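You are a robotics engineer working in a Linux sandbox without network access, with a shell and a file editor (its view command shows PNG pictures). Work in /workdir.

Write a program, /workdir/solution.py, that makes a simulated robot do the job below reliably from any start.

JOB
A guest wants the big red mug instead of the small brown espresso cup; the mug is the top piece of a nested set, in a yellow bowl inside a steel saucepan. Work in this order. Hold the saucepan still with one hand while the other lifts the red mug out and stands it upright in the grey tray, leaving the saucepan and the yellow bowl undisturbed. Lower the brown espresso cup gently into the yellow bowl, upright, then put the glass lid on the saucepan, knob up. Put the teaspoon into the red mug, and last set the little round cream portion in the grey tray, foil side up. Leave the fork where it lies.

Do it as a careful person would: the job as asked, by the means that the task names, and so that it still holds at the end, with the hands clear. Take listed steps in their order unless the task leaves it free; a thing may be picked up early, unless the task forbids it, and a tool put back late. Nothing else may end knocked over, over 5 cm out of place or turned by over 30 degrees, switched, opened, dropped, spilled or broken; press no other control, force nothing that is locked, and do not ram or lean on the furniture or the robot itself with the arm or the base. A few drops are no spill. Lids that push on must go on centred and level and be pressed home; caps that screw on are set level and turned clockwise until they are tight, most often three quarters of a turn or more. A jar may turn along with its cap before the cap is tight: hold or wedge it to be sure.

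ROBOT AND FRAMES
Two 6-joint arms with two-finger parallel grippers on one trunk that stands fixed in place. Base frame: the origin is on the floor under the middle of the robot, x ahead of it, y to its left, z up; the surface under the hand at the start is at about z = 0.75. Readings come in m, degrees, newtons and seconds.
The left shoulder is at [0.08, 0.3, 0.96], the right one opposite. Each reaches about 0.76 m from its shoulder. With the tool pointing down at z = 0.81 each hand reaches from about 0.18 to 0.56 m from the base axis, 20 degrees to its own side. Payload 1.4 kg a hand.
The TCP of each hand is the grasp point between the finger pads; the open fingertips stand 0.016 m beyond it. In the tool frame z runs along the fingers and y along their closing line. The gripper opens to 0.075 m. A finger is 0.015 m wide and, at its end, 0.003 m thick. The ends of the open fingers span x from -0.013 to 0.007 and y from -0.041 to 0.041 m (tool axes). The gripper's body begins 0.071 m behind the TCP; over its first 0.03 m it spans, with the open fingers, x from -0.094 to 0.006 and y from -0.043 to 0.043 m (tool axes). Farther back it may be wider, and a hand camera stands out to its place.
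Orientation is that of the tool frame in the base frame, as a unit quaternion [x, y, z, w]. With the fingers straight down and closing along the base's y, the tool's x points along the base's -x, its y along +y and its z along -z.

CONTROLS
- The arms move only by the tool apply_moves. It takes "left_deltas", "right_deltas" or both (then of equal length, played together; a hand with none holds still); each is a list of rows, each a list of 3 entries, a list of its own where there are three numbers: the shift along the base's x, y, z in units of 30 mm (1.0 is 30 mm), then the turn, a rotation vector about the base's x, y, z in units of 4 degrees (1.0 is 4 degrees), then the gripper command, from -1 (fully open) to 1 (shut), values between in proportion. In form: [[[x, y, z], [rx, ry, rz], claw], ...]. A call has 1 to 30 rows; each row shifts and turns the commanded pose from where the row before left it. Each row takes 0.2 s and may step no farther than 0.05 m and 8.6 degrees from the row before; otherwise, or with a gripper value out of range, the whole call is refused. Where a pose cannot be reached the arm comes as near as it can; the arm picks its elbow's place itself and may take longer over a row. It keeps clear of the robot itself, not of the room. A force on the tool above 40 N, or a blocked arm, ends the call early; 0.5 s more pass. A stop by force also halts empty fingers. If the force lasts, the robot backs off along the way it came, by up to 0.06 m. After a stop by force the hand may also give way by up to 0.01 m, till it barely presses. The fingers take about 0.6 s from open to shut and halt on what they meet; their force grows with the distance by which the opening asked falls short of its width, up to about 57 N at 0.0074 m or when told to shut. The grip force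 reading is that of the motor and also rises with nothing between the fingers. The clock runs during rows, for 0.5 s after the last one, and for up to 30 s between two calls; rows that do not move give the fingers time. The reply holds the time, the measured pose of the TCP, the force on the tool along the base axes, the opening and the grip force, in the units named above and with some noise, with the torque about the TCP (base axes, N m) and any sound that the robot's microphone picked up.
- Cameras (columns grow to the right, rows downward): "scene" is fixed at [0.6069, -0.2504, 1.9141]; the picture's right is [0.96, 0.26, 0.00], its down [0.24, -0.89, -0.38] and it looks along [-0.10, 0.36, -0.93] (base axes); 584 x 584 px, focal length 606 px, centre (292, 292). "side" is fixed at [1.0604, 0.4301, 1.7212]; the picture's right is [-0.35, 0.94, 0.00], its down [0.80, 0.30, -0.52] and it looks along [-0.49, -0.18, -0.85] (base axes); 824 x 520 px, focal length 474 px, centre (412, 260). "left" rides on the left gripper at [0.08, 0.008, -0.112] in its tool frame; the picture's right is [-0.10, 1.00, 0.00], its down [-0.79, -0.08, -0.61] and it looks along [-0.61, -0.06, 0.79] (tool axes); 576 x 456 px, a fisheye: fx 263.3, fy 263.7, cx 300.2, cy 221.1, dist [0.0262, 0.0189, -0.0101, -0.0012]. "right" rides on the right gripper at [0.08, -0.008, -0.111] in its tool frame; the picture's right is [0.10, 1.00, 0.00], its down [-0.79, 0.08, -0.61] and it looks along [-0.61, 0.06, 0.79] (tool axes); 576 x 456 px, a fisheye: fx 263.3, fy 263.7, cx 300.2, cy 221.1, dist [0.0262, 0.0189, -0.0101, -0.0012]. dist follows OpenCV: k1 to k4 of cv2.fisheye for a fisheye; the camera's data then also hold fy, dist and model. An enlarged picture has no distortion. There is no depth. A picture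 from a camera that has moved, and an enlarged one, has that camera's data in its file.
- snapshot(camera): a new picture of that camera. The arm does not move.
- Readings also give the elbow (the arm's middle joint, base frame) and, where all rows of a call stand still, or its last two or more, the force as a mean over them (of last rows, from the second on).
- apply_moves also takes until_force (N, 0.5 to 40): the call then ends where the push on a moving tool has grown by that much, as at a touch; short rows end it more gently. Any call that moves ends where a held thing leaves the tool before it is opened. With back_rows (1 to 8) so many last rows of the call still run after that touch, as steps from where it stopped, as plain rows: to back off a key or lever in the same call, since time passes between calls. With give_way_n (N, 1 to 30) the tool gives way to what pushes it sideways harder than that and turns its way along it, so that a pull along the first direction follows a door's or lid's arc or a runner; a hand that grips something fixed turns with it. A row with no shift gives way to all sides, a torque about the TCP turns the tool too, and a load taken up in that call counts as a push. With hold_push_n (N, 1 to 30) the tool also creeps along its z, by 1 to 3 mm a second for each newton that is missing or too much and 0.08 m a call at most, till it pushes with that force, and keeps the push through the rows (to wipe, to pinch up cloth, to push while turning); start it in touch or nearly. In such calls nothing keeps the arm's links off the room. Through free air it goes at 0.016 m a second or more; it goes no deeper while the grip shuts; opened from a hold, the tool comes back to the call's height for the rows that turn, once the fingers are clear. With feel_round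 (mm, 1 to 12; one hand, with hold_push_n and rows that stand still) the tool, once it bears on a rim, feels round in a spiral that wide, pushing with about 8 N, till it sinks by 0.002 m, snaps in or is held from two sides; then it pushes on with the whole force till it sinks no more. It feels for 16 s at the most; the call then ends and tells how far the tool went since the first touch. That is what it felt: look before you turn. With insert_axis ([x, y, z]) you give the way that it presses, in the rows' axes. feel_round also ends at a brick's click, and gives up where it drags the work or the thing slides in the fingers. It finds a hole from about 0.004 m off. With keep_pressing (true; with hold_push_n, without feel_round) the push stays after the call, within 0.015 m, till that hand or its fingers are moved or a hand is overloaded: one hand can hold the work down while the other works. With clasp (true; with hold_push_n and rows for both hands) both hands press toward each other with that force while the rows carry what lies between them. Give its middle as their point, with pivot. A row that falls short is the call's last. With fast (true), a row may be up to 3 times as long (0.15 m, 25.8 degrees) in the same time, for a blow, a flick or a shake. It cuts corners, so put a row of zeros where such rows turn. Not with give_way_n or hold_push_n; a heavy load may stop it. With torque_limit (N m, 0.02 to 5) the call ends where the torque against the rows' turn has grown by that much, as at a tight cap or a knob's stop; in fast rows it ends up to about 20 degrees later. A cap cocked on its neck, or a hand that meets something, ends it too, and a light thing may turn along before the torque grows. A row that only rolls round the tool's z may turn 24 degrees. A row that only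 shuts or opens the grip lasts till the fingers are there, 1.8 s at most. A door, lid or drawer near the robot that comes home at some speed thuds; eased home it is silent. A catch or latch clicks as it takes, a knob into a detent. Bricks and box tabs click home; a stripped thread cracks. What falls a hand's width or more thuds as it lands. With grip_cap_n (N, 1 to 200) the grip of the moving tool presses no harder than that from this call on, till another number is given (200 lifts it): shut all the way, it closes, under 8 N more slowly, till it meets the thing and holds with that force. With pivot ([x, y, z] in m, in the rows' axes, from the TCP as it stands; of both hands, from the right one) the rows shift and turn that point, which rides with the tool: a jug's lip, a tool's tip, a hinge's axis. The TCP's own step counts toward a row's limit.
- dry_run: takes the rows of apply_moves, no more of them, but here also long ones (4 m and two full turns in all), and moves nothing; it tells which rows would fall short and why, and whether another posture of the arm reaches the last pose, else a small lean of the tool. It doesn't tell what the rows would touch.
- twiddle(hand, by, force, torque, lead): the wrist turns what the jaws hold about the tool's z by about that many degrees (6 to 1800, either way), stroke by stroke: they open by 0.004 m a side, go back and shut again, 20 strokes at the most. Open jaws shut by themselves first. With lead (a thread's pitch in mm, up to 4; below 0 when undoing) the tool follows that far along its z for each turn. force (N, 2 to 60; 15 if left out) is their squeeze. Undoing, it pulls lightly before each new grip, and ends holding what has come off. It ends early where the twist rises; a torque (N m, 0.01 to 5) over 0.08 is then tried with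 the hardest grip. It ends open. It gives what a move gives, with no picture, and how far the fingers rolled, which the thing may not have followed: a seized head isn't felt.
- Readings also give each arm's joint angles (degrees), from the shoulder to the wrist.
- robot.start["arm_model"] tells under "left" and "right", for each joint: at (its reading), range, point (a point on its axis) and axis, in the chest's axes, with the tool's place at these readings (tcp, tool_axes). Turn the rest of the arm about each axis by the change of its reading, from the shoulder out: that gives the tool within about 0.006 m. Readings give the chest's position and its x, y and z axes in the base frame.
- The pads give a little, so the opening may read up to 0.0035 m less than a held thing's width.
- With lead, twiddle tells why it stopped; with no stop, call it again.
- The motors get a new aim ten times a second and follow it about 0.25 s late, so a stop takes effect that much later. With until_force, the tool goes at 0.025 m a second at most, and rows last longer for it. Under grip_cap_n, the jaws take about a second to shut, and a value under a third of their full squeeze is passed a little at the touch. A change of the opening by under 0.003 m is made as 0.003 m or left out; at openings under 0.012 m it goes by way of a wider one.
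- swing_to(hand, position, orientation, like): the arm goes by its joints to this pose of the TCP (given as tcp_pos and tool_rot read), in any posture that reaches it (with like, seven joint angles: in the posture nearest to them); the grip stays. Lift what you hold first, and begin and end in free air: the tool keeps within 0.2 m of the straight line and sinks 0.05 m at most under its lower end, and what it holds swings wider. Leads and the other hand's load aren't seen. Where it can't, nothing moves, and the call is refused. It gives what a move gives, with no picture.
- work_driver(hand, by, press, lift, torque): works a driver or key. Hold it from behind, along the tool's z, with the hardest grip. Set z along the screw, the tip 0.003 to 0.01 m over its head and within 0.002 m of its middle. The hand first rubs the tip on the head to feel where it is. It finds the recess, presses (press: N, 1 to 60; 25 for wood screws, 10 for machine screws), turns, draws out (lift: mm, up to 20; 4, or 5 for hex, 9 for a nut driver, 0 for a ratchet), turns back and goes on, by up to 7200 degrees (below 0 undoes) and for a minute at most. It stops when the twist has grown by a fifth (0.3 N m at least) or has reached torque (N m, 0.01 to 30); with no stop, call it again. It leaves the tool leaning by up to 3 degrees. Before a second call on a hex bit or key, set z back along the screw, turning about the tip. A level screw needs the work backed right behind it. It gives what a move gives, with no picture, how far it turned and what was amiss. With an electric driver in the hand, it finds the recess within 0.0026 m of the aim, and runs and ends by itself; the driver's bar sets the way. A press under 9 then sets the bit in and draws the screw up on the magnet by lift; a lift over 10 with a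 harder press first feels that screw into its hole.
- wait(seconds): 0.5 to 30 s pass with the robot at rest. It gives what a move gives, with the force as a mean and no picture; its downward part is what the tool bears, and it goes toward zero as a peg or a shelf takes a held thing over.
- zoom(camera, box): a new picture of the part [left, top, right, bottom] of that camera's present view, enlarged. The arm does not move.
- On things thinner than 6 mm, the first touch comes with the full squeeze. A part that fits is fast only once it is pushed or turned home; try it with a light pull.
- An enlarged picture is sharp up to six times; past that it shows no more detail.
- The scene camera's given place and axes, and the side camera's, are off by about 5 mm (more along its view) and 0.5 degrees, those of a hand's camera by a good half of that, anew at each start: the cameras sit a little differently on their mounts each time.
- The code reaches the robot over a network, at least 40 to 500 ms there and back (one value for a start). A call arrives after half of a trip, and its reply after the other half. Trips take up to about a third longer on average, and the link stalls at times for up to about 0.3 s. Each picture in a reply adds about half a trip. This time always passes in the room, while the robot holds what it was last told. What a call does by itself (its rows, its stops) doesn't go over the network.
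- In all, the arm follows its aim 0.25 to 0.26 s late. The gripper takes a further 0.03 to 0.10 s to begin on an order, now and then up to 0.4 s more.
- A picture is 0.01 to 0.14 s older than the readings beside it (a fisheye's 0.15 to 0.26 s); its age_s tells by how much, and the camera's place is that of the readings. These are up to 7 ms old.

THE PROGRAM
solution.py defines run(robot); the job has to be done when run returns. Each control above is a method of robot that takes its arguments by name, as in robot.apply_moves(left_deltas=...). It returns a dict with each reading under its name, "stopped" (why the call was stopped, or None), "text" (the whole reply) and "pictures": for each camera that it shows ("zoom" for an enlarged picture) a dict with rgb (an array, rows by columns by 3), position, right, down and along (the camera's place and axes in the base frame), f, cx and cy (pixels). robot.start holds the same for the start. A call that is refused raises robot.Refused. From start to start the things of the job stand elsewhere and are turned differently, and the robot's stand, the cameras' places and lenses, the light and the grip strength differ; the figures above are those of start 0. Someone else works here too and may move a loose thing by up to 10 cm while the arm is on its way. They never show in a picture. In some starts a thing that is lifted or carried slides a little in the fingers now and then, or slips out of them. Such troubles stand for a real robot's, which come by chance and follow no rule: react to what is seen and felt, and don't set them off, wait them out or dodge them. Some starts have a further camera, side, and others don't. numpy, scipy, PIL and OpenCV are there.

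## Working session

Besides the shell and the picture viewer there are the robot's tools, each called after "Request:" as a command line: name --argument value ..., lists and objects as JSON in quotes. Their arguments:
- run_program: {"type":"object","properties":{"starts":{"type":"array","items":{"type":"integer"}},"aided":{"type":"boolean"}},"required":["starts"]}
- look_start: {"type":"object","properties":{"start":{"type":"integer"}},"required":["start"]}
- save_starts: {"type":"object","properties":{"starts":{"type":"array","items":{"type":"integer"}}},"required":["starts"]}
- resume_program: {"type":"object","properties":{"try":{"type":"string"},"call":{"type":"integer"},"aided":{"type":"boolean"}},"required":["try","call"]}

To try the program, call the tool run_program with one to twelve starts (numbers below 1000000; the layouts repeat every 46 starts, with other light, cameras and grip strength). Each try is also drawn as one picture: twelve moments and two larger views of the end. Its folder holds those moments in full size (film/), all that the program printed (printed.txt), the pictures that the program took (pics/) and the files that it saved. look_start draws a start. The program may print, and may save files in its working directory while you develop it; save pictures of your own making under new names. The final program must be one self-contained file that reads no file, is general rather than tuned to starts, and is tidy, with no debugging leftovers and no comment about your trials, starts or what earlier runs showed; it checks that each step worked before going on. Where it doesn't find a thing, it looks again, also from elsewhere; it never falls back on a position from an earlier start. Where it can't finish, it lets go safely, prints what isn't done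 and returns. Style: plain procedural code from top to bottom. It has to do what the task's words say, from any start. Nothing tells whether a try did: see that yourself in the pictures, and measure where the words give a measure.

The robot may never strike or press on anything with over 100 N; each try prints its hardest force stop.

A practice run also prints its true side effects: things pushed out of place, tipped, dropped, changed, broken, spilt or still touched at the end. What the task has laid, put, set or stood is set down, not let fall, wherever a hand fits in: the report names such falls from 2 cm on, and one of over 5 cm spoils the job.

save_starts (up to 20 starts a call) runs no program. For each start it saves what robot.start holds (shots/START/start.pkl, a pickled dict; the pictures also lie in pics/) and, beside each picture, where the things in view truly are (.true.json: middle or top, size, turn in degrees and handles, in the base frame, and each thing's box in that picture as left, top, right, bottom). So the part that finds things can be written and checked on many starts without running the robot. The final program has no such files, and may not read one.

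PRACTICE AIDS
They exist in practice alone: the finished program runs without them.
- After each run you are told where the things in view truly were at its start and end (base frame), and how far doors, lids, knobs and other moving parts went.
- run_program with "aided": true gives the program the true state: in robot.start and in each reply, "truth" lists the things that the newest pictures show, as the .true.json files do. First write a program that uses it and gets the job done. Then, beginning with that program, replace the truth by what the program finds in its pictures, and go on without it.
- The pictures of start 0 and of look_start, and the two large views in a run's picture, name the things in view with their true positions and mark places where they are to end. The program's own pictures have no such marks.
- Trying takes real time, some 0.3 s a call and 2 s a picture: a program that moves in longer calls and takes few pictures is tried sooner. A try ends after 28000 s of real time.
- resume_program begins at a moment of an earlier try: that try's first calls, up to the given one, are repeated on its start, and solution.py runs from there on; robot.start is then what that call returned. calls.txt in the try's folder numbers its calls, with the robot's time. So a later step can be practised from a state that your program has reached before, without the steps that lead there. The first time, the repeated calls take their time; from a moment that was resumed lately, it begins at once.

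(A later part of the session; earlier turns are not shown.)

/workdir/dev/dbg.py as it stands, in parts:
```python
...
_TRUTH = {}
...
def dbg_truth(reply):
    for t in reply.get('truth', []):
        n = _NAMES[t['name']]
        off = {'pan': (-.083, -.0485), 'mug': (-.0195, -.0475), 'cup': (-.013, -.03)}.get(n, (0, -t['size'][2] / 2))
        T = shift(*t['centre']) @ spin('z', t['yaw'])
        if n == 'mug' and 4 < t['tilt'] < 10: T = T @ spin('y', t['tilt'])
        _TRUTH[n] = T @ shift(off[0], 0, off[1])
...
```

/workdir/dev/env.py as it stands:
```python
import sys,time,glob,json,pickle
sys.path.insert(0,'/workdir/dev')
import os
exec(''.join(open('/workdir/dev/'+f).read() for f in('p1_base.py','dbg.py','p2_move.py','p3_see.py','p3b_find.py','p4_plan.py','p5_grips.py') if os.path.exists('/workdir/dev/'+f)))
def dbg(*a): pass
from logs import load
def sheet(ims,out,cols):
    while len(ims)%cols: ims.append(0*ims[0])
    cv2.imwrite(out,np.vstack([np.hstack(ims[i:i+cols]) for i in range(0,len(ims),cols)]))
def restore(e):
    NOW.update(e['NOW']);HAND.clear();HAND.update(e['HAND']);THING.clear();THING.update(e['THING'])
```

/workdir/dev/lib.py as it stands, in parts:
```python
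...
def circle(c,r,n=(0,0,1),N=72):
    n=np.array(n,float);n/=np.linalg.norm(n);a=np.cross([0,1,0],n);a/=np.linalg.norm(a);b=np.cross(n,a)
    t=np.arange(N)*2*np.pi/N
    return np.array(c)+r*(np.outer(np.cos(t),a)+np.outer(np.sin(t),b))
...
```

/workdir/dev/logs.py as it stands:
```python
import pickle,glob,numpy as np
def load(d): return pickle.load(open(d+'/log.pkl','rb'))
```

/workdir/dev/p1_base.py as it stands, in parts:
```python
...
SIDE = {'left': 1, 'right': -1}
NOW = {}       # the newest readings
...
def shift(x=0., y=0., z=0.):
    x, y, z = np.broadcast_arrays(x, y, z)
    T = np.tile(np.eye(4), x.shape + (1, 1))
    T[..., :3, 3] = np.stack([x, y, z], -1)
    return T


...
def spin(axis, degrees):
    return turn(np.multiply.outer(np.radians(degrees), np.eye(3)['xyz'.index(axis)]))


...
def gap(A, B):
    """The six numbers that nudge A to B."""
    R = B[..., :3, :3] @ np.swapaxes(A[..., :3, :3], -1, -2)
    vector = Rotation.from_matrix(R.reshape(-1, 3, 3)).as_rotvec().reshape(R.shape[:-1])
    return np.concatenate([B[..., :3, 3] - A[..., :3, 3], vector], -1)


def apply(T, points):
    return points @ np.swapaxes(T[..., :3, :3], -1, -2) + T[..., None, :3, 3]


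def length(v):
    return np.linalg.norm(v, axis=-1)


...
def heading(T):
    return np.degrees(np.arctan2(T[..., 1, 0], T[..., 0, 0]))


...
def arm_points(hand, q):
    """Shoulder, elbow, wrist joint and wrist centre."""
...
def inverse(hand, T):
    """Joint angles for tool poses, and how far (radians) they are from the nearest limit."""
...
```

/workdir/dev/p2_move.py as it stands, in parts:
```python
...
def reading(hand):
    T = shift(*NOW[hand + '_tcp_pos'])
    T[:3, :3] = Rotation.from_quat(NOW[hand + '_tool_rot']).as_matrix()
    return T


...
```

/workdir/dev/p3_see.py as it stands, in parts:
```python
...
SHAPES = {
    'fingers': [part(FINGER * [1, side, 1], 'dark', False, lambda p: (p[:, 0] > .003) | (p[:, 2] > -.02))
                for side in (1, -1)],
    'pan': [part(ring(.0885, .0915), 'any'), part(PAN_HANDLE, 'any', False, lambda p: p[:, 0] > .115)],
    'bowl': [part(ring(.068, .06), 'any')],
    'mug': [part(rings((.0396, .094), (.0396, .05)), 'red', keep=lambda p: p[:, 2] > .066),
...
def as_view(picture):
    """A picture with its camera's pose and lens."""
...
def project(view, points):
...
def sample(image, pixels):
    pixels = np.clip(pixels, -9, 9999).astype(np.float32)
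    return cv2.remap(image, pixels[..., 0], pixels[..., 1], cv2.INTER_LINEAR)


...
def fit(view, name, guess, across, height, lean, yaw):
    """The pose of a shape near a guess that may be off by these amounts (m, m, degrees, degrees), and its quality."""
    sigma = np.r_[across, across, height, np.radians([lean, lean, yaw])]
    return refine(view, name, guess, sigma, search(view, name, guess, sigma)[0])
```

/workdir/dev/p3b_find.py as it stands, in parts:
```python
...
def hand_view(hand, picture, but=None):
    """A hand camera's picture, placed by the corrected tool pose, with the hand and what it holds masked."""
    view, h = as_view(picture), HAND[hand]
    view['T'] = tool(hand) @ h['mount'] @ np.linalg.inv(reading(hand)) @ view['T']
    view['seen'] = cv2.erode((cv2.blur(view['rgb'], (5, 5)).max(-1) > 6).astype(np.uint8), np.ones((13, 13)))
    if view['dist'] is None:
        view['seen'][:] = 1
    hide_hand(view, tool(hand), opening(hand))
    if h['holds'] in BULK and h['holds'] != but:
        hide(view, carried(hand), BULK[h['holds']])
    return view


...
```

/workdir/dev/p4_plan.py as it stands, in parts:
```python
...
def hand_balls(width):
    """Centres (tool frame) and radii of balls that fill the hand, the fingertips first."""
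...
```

View /workdir/dev/g1.png

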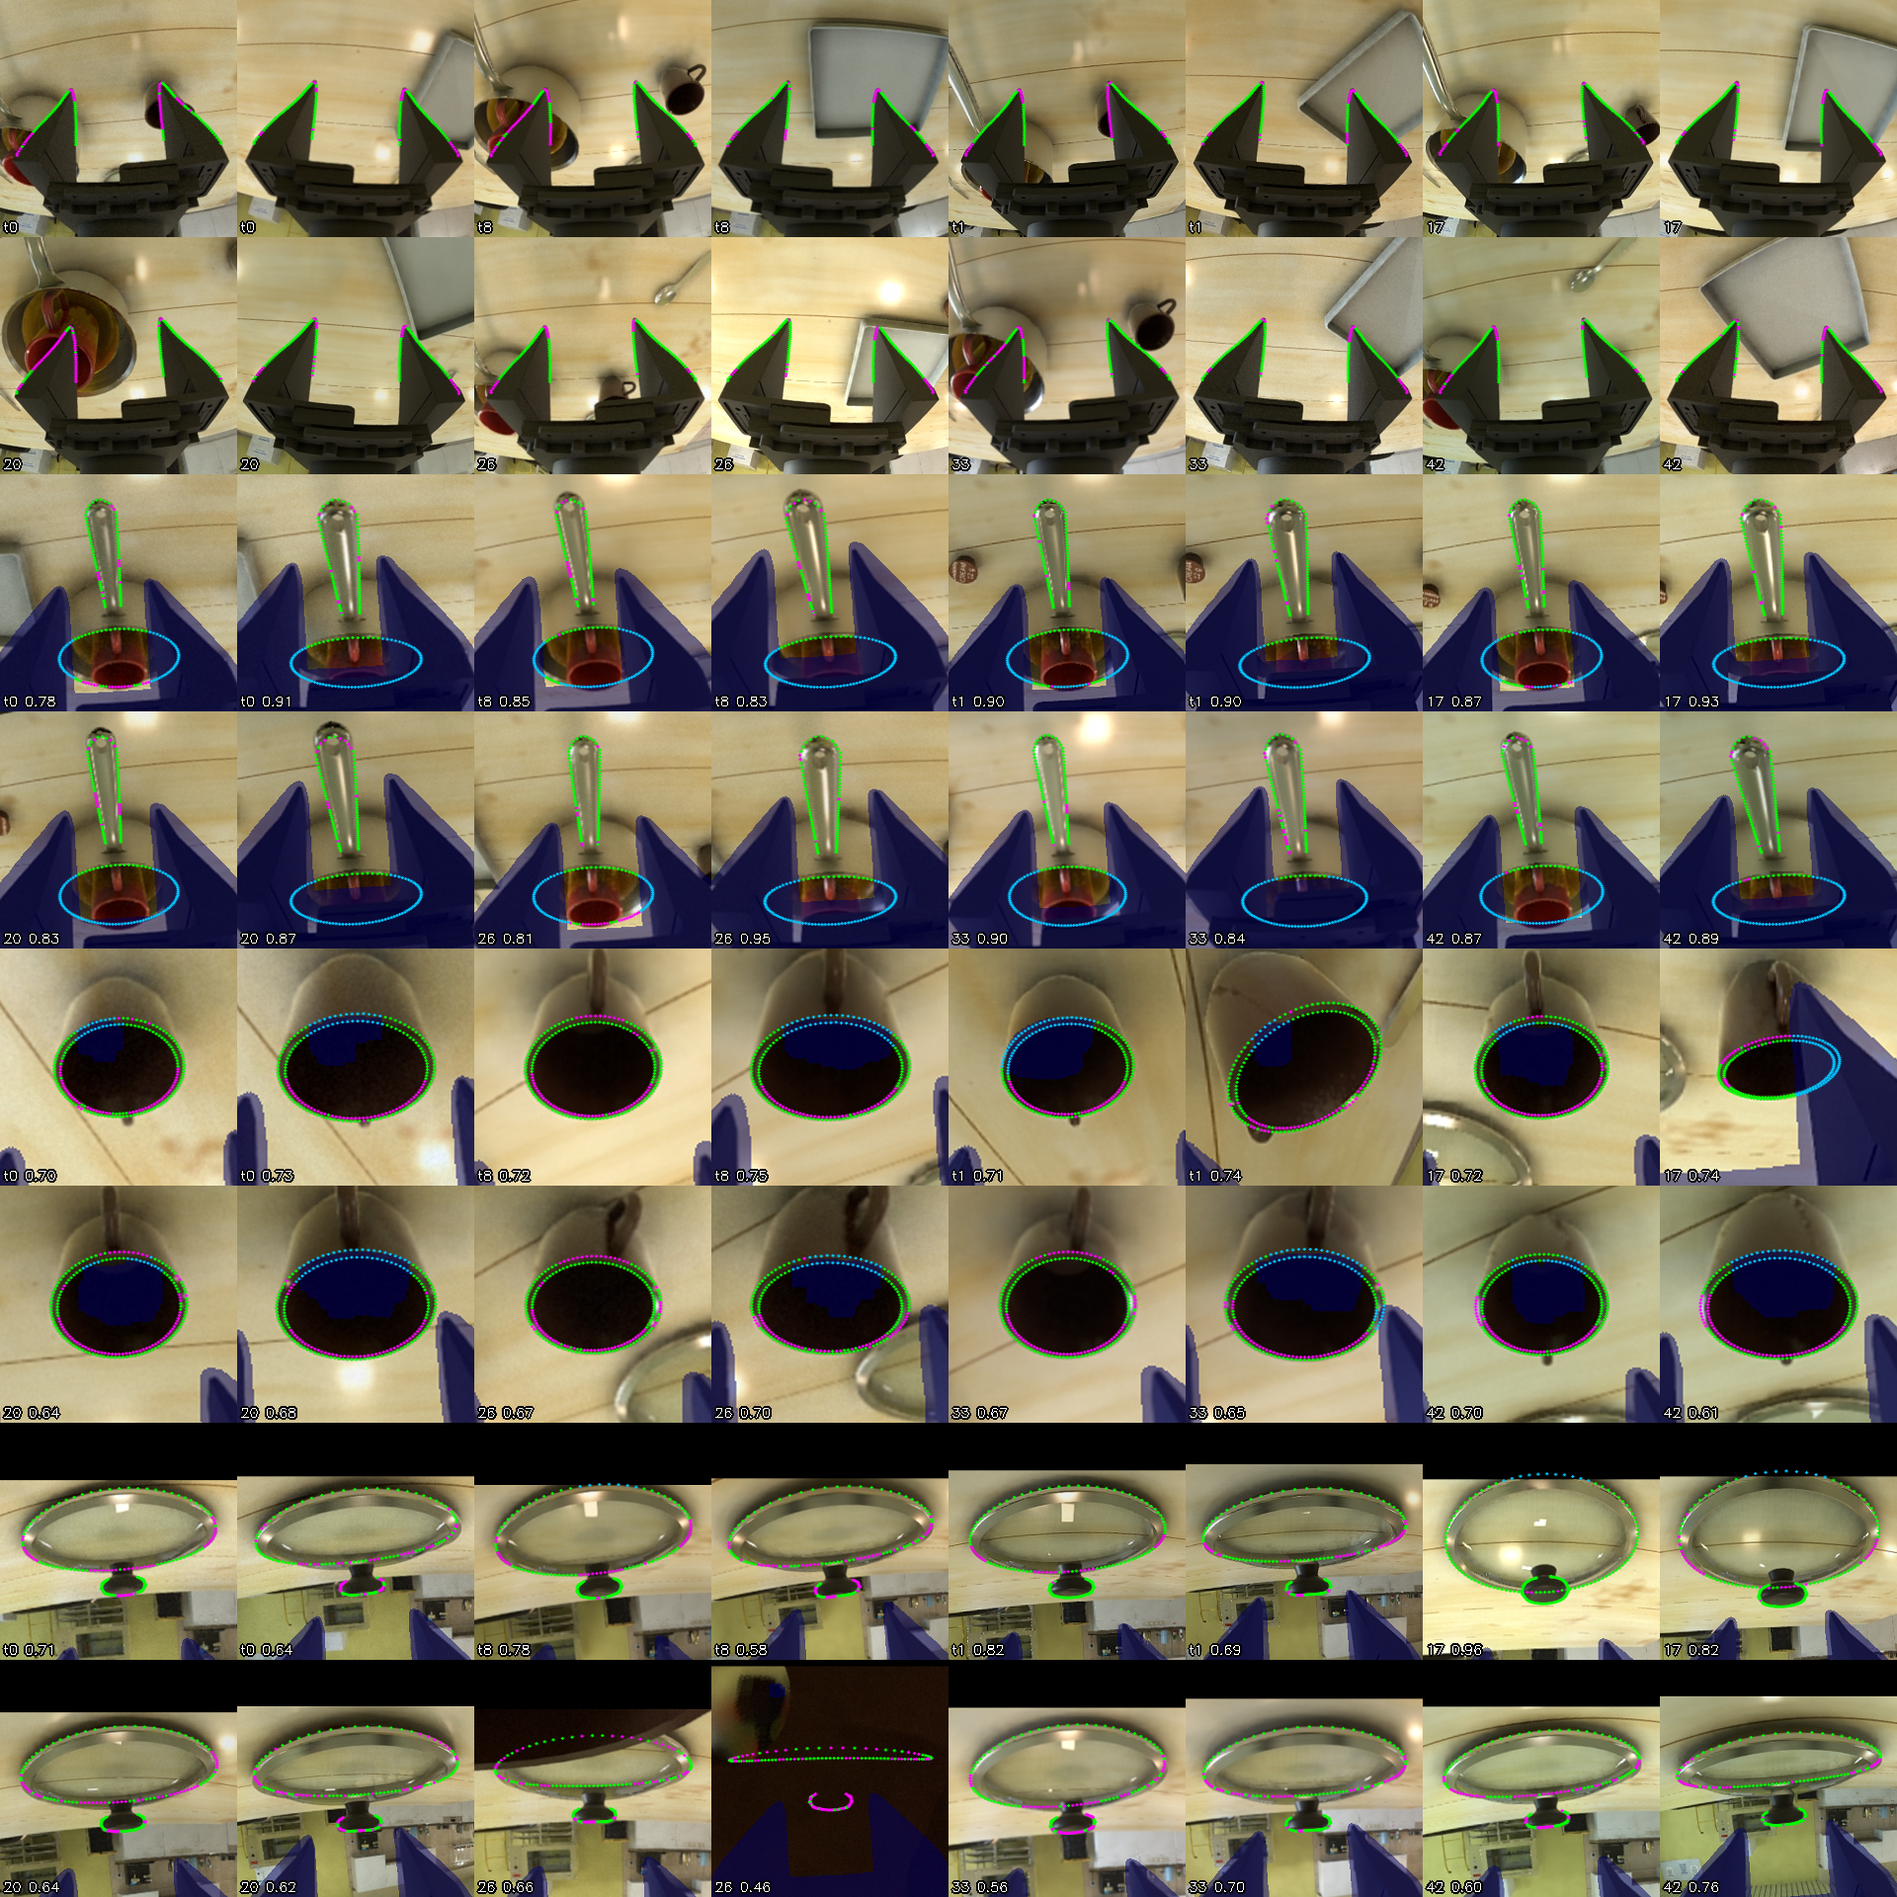

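View /workdir/dev/g2.png

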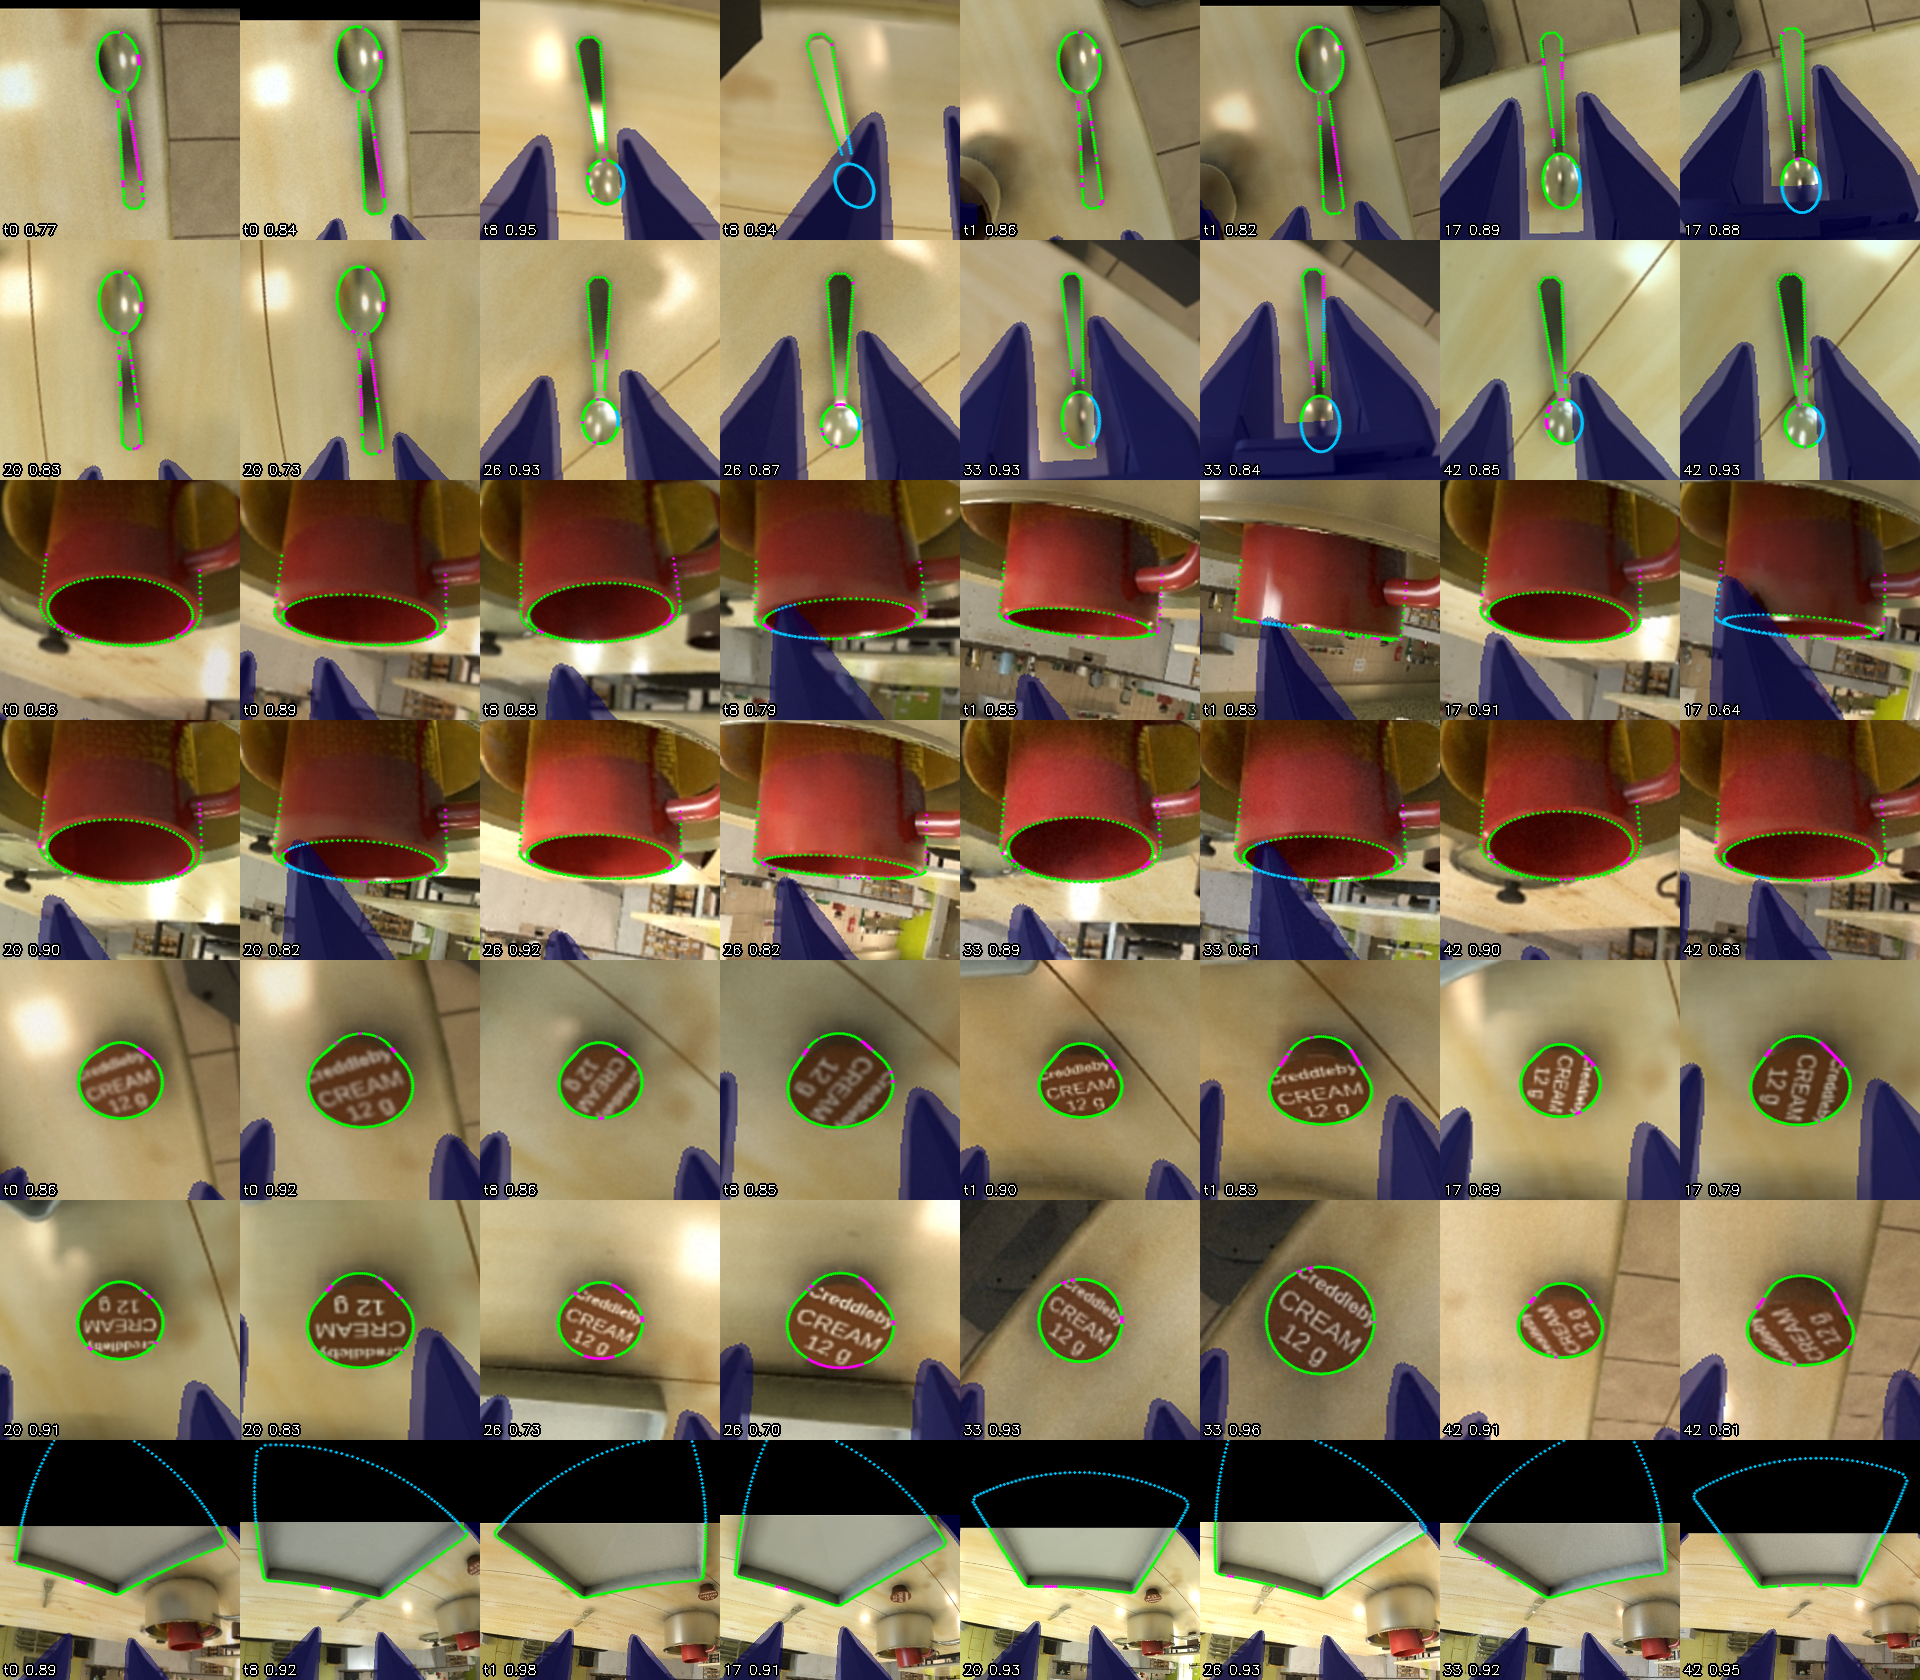

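```bash
cd /workdir; python3 - <<'E'
s=open('dev/p3b_find.py').read()
s=s.replace("""    view['seen'] = cv2.erode((cv2.blur(view['rgb'], (5, 5)).max(-1) > 6).astype(np.uint8), np.ones((13, 13)))
    if view['dist'] is None:
        view['seen'][:] = 1
""","""    if view['dist'] is not None:
        view['seen'] = cv2.circle(0 * view['seen'], tuple(int(c) for c in view['centre']), 282, 1, -1)
""")
s+='''

# ---------------------------------------------------------------- looking with the fixed cameras

PLAN_STEP = .002
PLAN_X, PLAN_Y = np.arange(.12, 1., PLAN_STEP), np.arange(-.55, .78, PLAN_STEP)
TOPS = {'pan': .09, 'mug': .095, 'tray': .02, 'cup': .06, 'lid': .055, 'spoon': .004, 'cream': .019}


def plan_view(view, z):
    """The picture laid flat on the level z, in colours relative to the table's."""
    x, y = np.meshgrid(PLAN_X, PLAN_Y, indexing='ij')
    flat = sample(view['rgb'], project(view, np.stack([x, y, 0 * x + z], -1)))
    middle = flat[(x > .3) & (x < .85) & (np.abs(y - .1) < .4) & (flat.max(-1) > 0)]
    return flat / np.median(middle, 0)


def ramp(value, low, high):
    return np.clip((value - low) / (high - low), 0, 1).astype(np.float32)


def band(image, inner, outer):
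    """Mean of an image over a ring around each pixel."""
    reach = np.arange(-int(outer / PLAN_STEP), int(outer / PLAN_STEP) + 1) * PLAN_STEP
    radius = np.hypot(reach, reach[:, None])
    mask = np.float32((radius >= inner) & (radius <= outer))
    return cv2.filter2D(image, -1, mask / mask.sum())


def best_turned(image, parts, margin, turns):
    """How well a flat shape with a free margin matches at each pixel, and at which of the turns."""
    scores = []
    for yaw in turns:
        mask = np.zeros((101, 101), np.float32)
        for points, *_ in parts:
            corners = (apply(spin('z', yaw), points)[:, 1::-1] / PLAN_STEP + 50) * 16
            cv2.fillPoly(mask, [corners.astype(np.int32)], 1, shift=4)
        around = cv2.dilate(mask, np.ones((margin, margin))) - cv2.dilate(mask, np.ones((3, 3)))
        scores.append(cv2.filter2D(image, -1, mask / mask.sum() - around / around.sum()))
    return np.max(scores, 0), turns[np.argmax(scores, 0)]


def colours(flat):
    """How red, black, brown, grey, yellow, wooden and steely each pixel is, from 0 to 1."""
    red, green, blue = np.moveaxis(flat + .02, -1, 0)
    light, warm, cool = (red + green + blue) / 3, (red - green) / (red + green), (blue - red) / (blue + red)
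    usual = cv2.medianBlur(np.uint8(np.clip(flat * 150, 0, 255)), 17) / np.float32(150) + .02
    greener = green / usual[..., 1] - red / usual[..., 0]
    darker = 1 - light / usual.mean(-1)
    return dict(red=ramp(warm, .25, .4) * ramp(red, .15, .3), black=ramp(light, .6, .35),
                brown=ramp(warm, .06, .16) * ramp(light, .95, .75) * ramp(light, .15, .3),
                grey=ramp(cool, .05, .12) * ramp(light, .35, .5),
                yellow=ramp((green - blue) / (green + blue), .2, .4),
                wood=ramp(light, .55, .75) * ramp(np.abs(warm), .1, .05),
                steel=ramp(greener, .0, .07) * ramp(light, .2, .3) + ramp(darker, .05, .3) * ramp(greener, -.04, .0))


def spot(view, name, z):
    """Poses at which the colours of a picture suggest a thing that stands on the level z, the likeliest first."""
    c = colours(plan_view(view, z + TOPS[name]))
    yaw = np.zeros(c['red'].shape)
    if name == 'mug':
        score = band(c['red'], 0, .04)
    elif name == 'pan':
        score = band(1 - c['wood'], .07, .086) * band(c['wood'], .094, .11) + band(c['yellow'], 0, .07)
    elif name == 'cup':
        score = band(c['black'], 0, .03) * band(1 - c['black'], .038, .06) * band(1 - c['red'], 0, .03)
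    elif name == 'lid':
        score = band(c['black'], 0, .018) * band(1 - c['black'], .024, .04) * band(1 - c['brown'], 0, .018)
    elif name == 'cream':
        score = band(c['brown'], 0, .02) * band(1 - c['brown'], .025, .04) * band(1 - c['red'], 0, .04)
    elif name == 'tray':
        score = band(c['grey'], 0, .115) - band(c['grey'], .16, .18)
    else:
        score, yaw = best_turned(c['steel'], SHAPES[name], 11, np.arange(0, 360, 8))
    poses = []
    for _ in range(4):
        i, j = np.unravel_index(score.argmax(), score.shape)
        poses.append(shift(PLAN_X[i], PLAN_Y[j], z) @ spin('z', yaw[i, j]))
        dbg_spot(score[i, j])  # DBG
        score[np.hypot(PLAN_X[:, None] - PLAN_X[i], PLAN_Y - PLAN_Y[j]) < .04] = -9
    return poses
'''
open('dev/p3b_find.py','w').write(s)
s=open('dev/p3_see.py').read()
s=s.replace("(p[:, 0] > .003) | (p[:, 2] > -.02))","(p[:, 0] > .003) | (np.abs(p[:, 0] + .022) < .008))")
open('dev/p3_see.py','w').write(s)
E
cat >> dev/dbg.py <<'E'
_SP = []
def dbg_spot(s): _SP.append(float(s))
E
cat > /tmp/t4.py <<'E'
exec(open('/workdir/dev/env.py').read())
from collections import defaultdict
R=defaultdict(list);M=defaultdict(list)
for s in range(0,60,1):
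    S=pickle.load(open(f'shots/{s}/start.pkl','rb'));NOW.update(S);_TRUTH.clear()
    for c in('scene','side'): dbg_truth({'truth':json.load(open(f'shots/{s}/pics/000_{c}.true.json'))['things']})
    for h in SIDE:
        T,q=fit(as_view(S['pictures'][h]),'fingers',reading(h),.003,.003,.3,.3)
        if q>.7: M[h].append(np.r_[gap(np.eye(4),np.linalg.inv(T)@reading(h))[:3]*1e3,q])
    for c in('scene','side')[:1+(s<20)]:
        v=as_view(S['pictures'][c])
        for n in TOPS:
            G=_TRUTH[n];top=apply(G,np.array([[0,0,TOPS[n]]]))[0]
            # is it hidden by an arm?
            ray=top+np.outer(np.linspace(0,.6,60),v['T'][:3,3]-top);hid=False
            for h in SIDE:
                B,r=hand_balls(.075);P=apply(reading(h),B);A=arm_points(h,inverse(h,reading(h))[0]);A=np.concatenate([np.linspace(A[k],A[k+1],8) for k in range(3)])
                hid|=(length(ray[:,None]-np.r_[P,A])-np.r_[r,np.full(24,.04)]).min()<{'spoon':.04,'tray':.05}.get(n,.02)
            if hid: continue
            _SP.clear();P=spot(v,n,G[2,3])
            d=[length(p[:2,3]-top[:2]) for p in P];k=int(np.argmin(d))
            dy=(heading(P[k])-heading(G)+180)%360-180
            R[c,n].append((s,k if d[k]<.035 else 9,round(d[k]*1e3),round(_SP[k],2),round(_SP[1 if k==0 else 0],2),round(dy) if n=='spoon' else 0))
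for h in M: print(h,len(M[h]),np.mean(M[h],0),np.std(M[h],0))
for k,r in R.items():
    a=np.array(r);print(k,len(r),'dist',a[a[:,1]<9,2].max(),'score',a[a[:,1]<9,3].min(),'other',a[:,4].max(),'bad',[x for x in r if x[1] or abs(x[5])>12])
E
time python3 /tmp/t4.py
```

```text
right 47 [0.244 0.454 0.249 0.725] [2.38  1.65  1.732 0.017]
left 19 [ 0.012 -0.989 -0.078  0.721] [2.641 2.16  2.038 0.014]
('scene', 'pan') 58 dist 24.0 score 0.96 other 0.92 bad []
('scene', 'mug') 59 dist 23.0 score 0.25 other 0.46 bad []
('scene', 'tray') 41 dist 28.0 score 0.62 other 0.81 bad [(22, 3, 23, 0.67, 0.78, 0), (45, 1, 12, 0.62, 0.74, 0)]
('scene', 'lid') 60 dist 21.0 score 0.88 other 0.99 bad [(12, 1, 7, 0.94, 0.99, 0), (33, 1, 10, 0.95, 0.98, 0), (47, 1, 7, 0.96, 0.98, 0), (56, 1, 10, 0.88, 0.92, 0)]
('scene', 'cream') 60 dist 24.0 score 0.35 other 0.47 bad [(20, 2, 8, 0.41, 0.42, 0), (29, 1, 3, 0.35, 0.42, 0), (44, 9, 251, 0.39, 0.44, 0)]
('side', 'pan') 20 dist 13.0 score 1.09 other 0.84 bad []
('side', 'mug') 20 dist 18.0 score 0.49 other 0.93 bad []
('side', 'tray') 18 dist 17.0 score 0.81 other 0.81 bad []
('side', 'cup') 19 dist 15.0 score 0.76 other 0.92 bad []
('side', 'lid') 20 dist 9.0 score 0.89 other 0.87 bad []
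('side', 'spoon') 15 dist 12.0 score 0.46 other 0.67 bad [(0, 1, 11, 0.46, 0.49, 9), (2, 9, 405, 0.55, 0.57, 85), (3, 9, 219, 0.69, 0.67, 122), (4, 9, 55, 0.48, 0.62, -116), (5, 9, 309, 0.52, 0.57, 158), (10, 2, 1, 0.51, 0.56, -3), (11, 9, 144, 0.48, 0.6, -4), (12, 9, 188, 0.42, 0.57, 102), (16, 9, 96, 0.55, 0.6, -49)]
('side', 'cream') 17 dist 17.0 score 0.44 other 0.5 bad []
('scene', 'cup') 37 dist 22.0 score 0.63 other 0.86 bad [(14, 1, 4, 0.63, 0.67, 0), (23, 2, 5, 0.68, 0.77, 0), (34, 9, 185, 0.76, 0.73, 0), (37, 9, 174, 0.63, 0.75, 0), (39, 9, 532, 0.61, 0.6, 0)]
('scene', 'spoon') 27 dist 24.0 score 0.45 other 0.74 bad [(1, 3, 8, 0.45, 0.48, -1), (5, 2, 11, 0.5, 0.69, -2), (8, 1, 13, 0.69, 0.72, 0), (9, 9, 275, 0.49, 0.7, -94), (13, 9, 427, 0.49, 0.6, 49), (15, 9, 650, 0.64, 0.73, 146), (17, 3, 1, 0.66, 0.74, 1), (18, 9, 391, 0.54, 0.66, -137), (20, 1, 13, 0.56, 0.67, 2), (26, 9, 353, 0.54, 0.52, -132), (28, 9, 597, 0.61, 0.71, -103), (34, 9, 268, 0.59, 0.64, 82), (35, 9, 267, 0.46, 0.65, -110), (37, 1, 9, 0.55, 0.66, -3), (46, 1, 7, 0.58, 0.62, 1), (48, 2, 4, 0.62, 0.63, -3), (49, 9, 480, 0.58, 0.74, 66), (51, 1, 24, 0.64, 0.64, -2), (53, 9, 121, 0.58, 0.73, 99), (57, 9, 638, 0.54, 0.64, -52), (59, 9, 511, 0.55, 0.59, -39)]
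real	1m57.075s
user	1m45.339s
sys	0m8.890s
```

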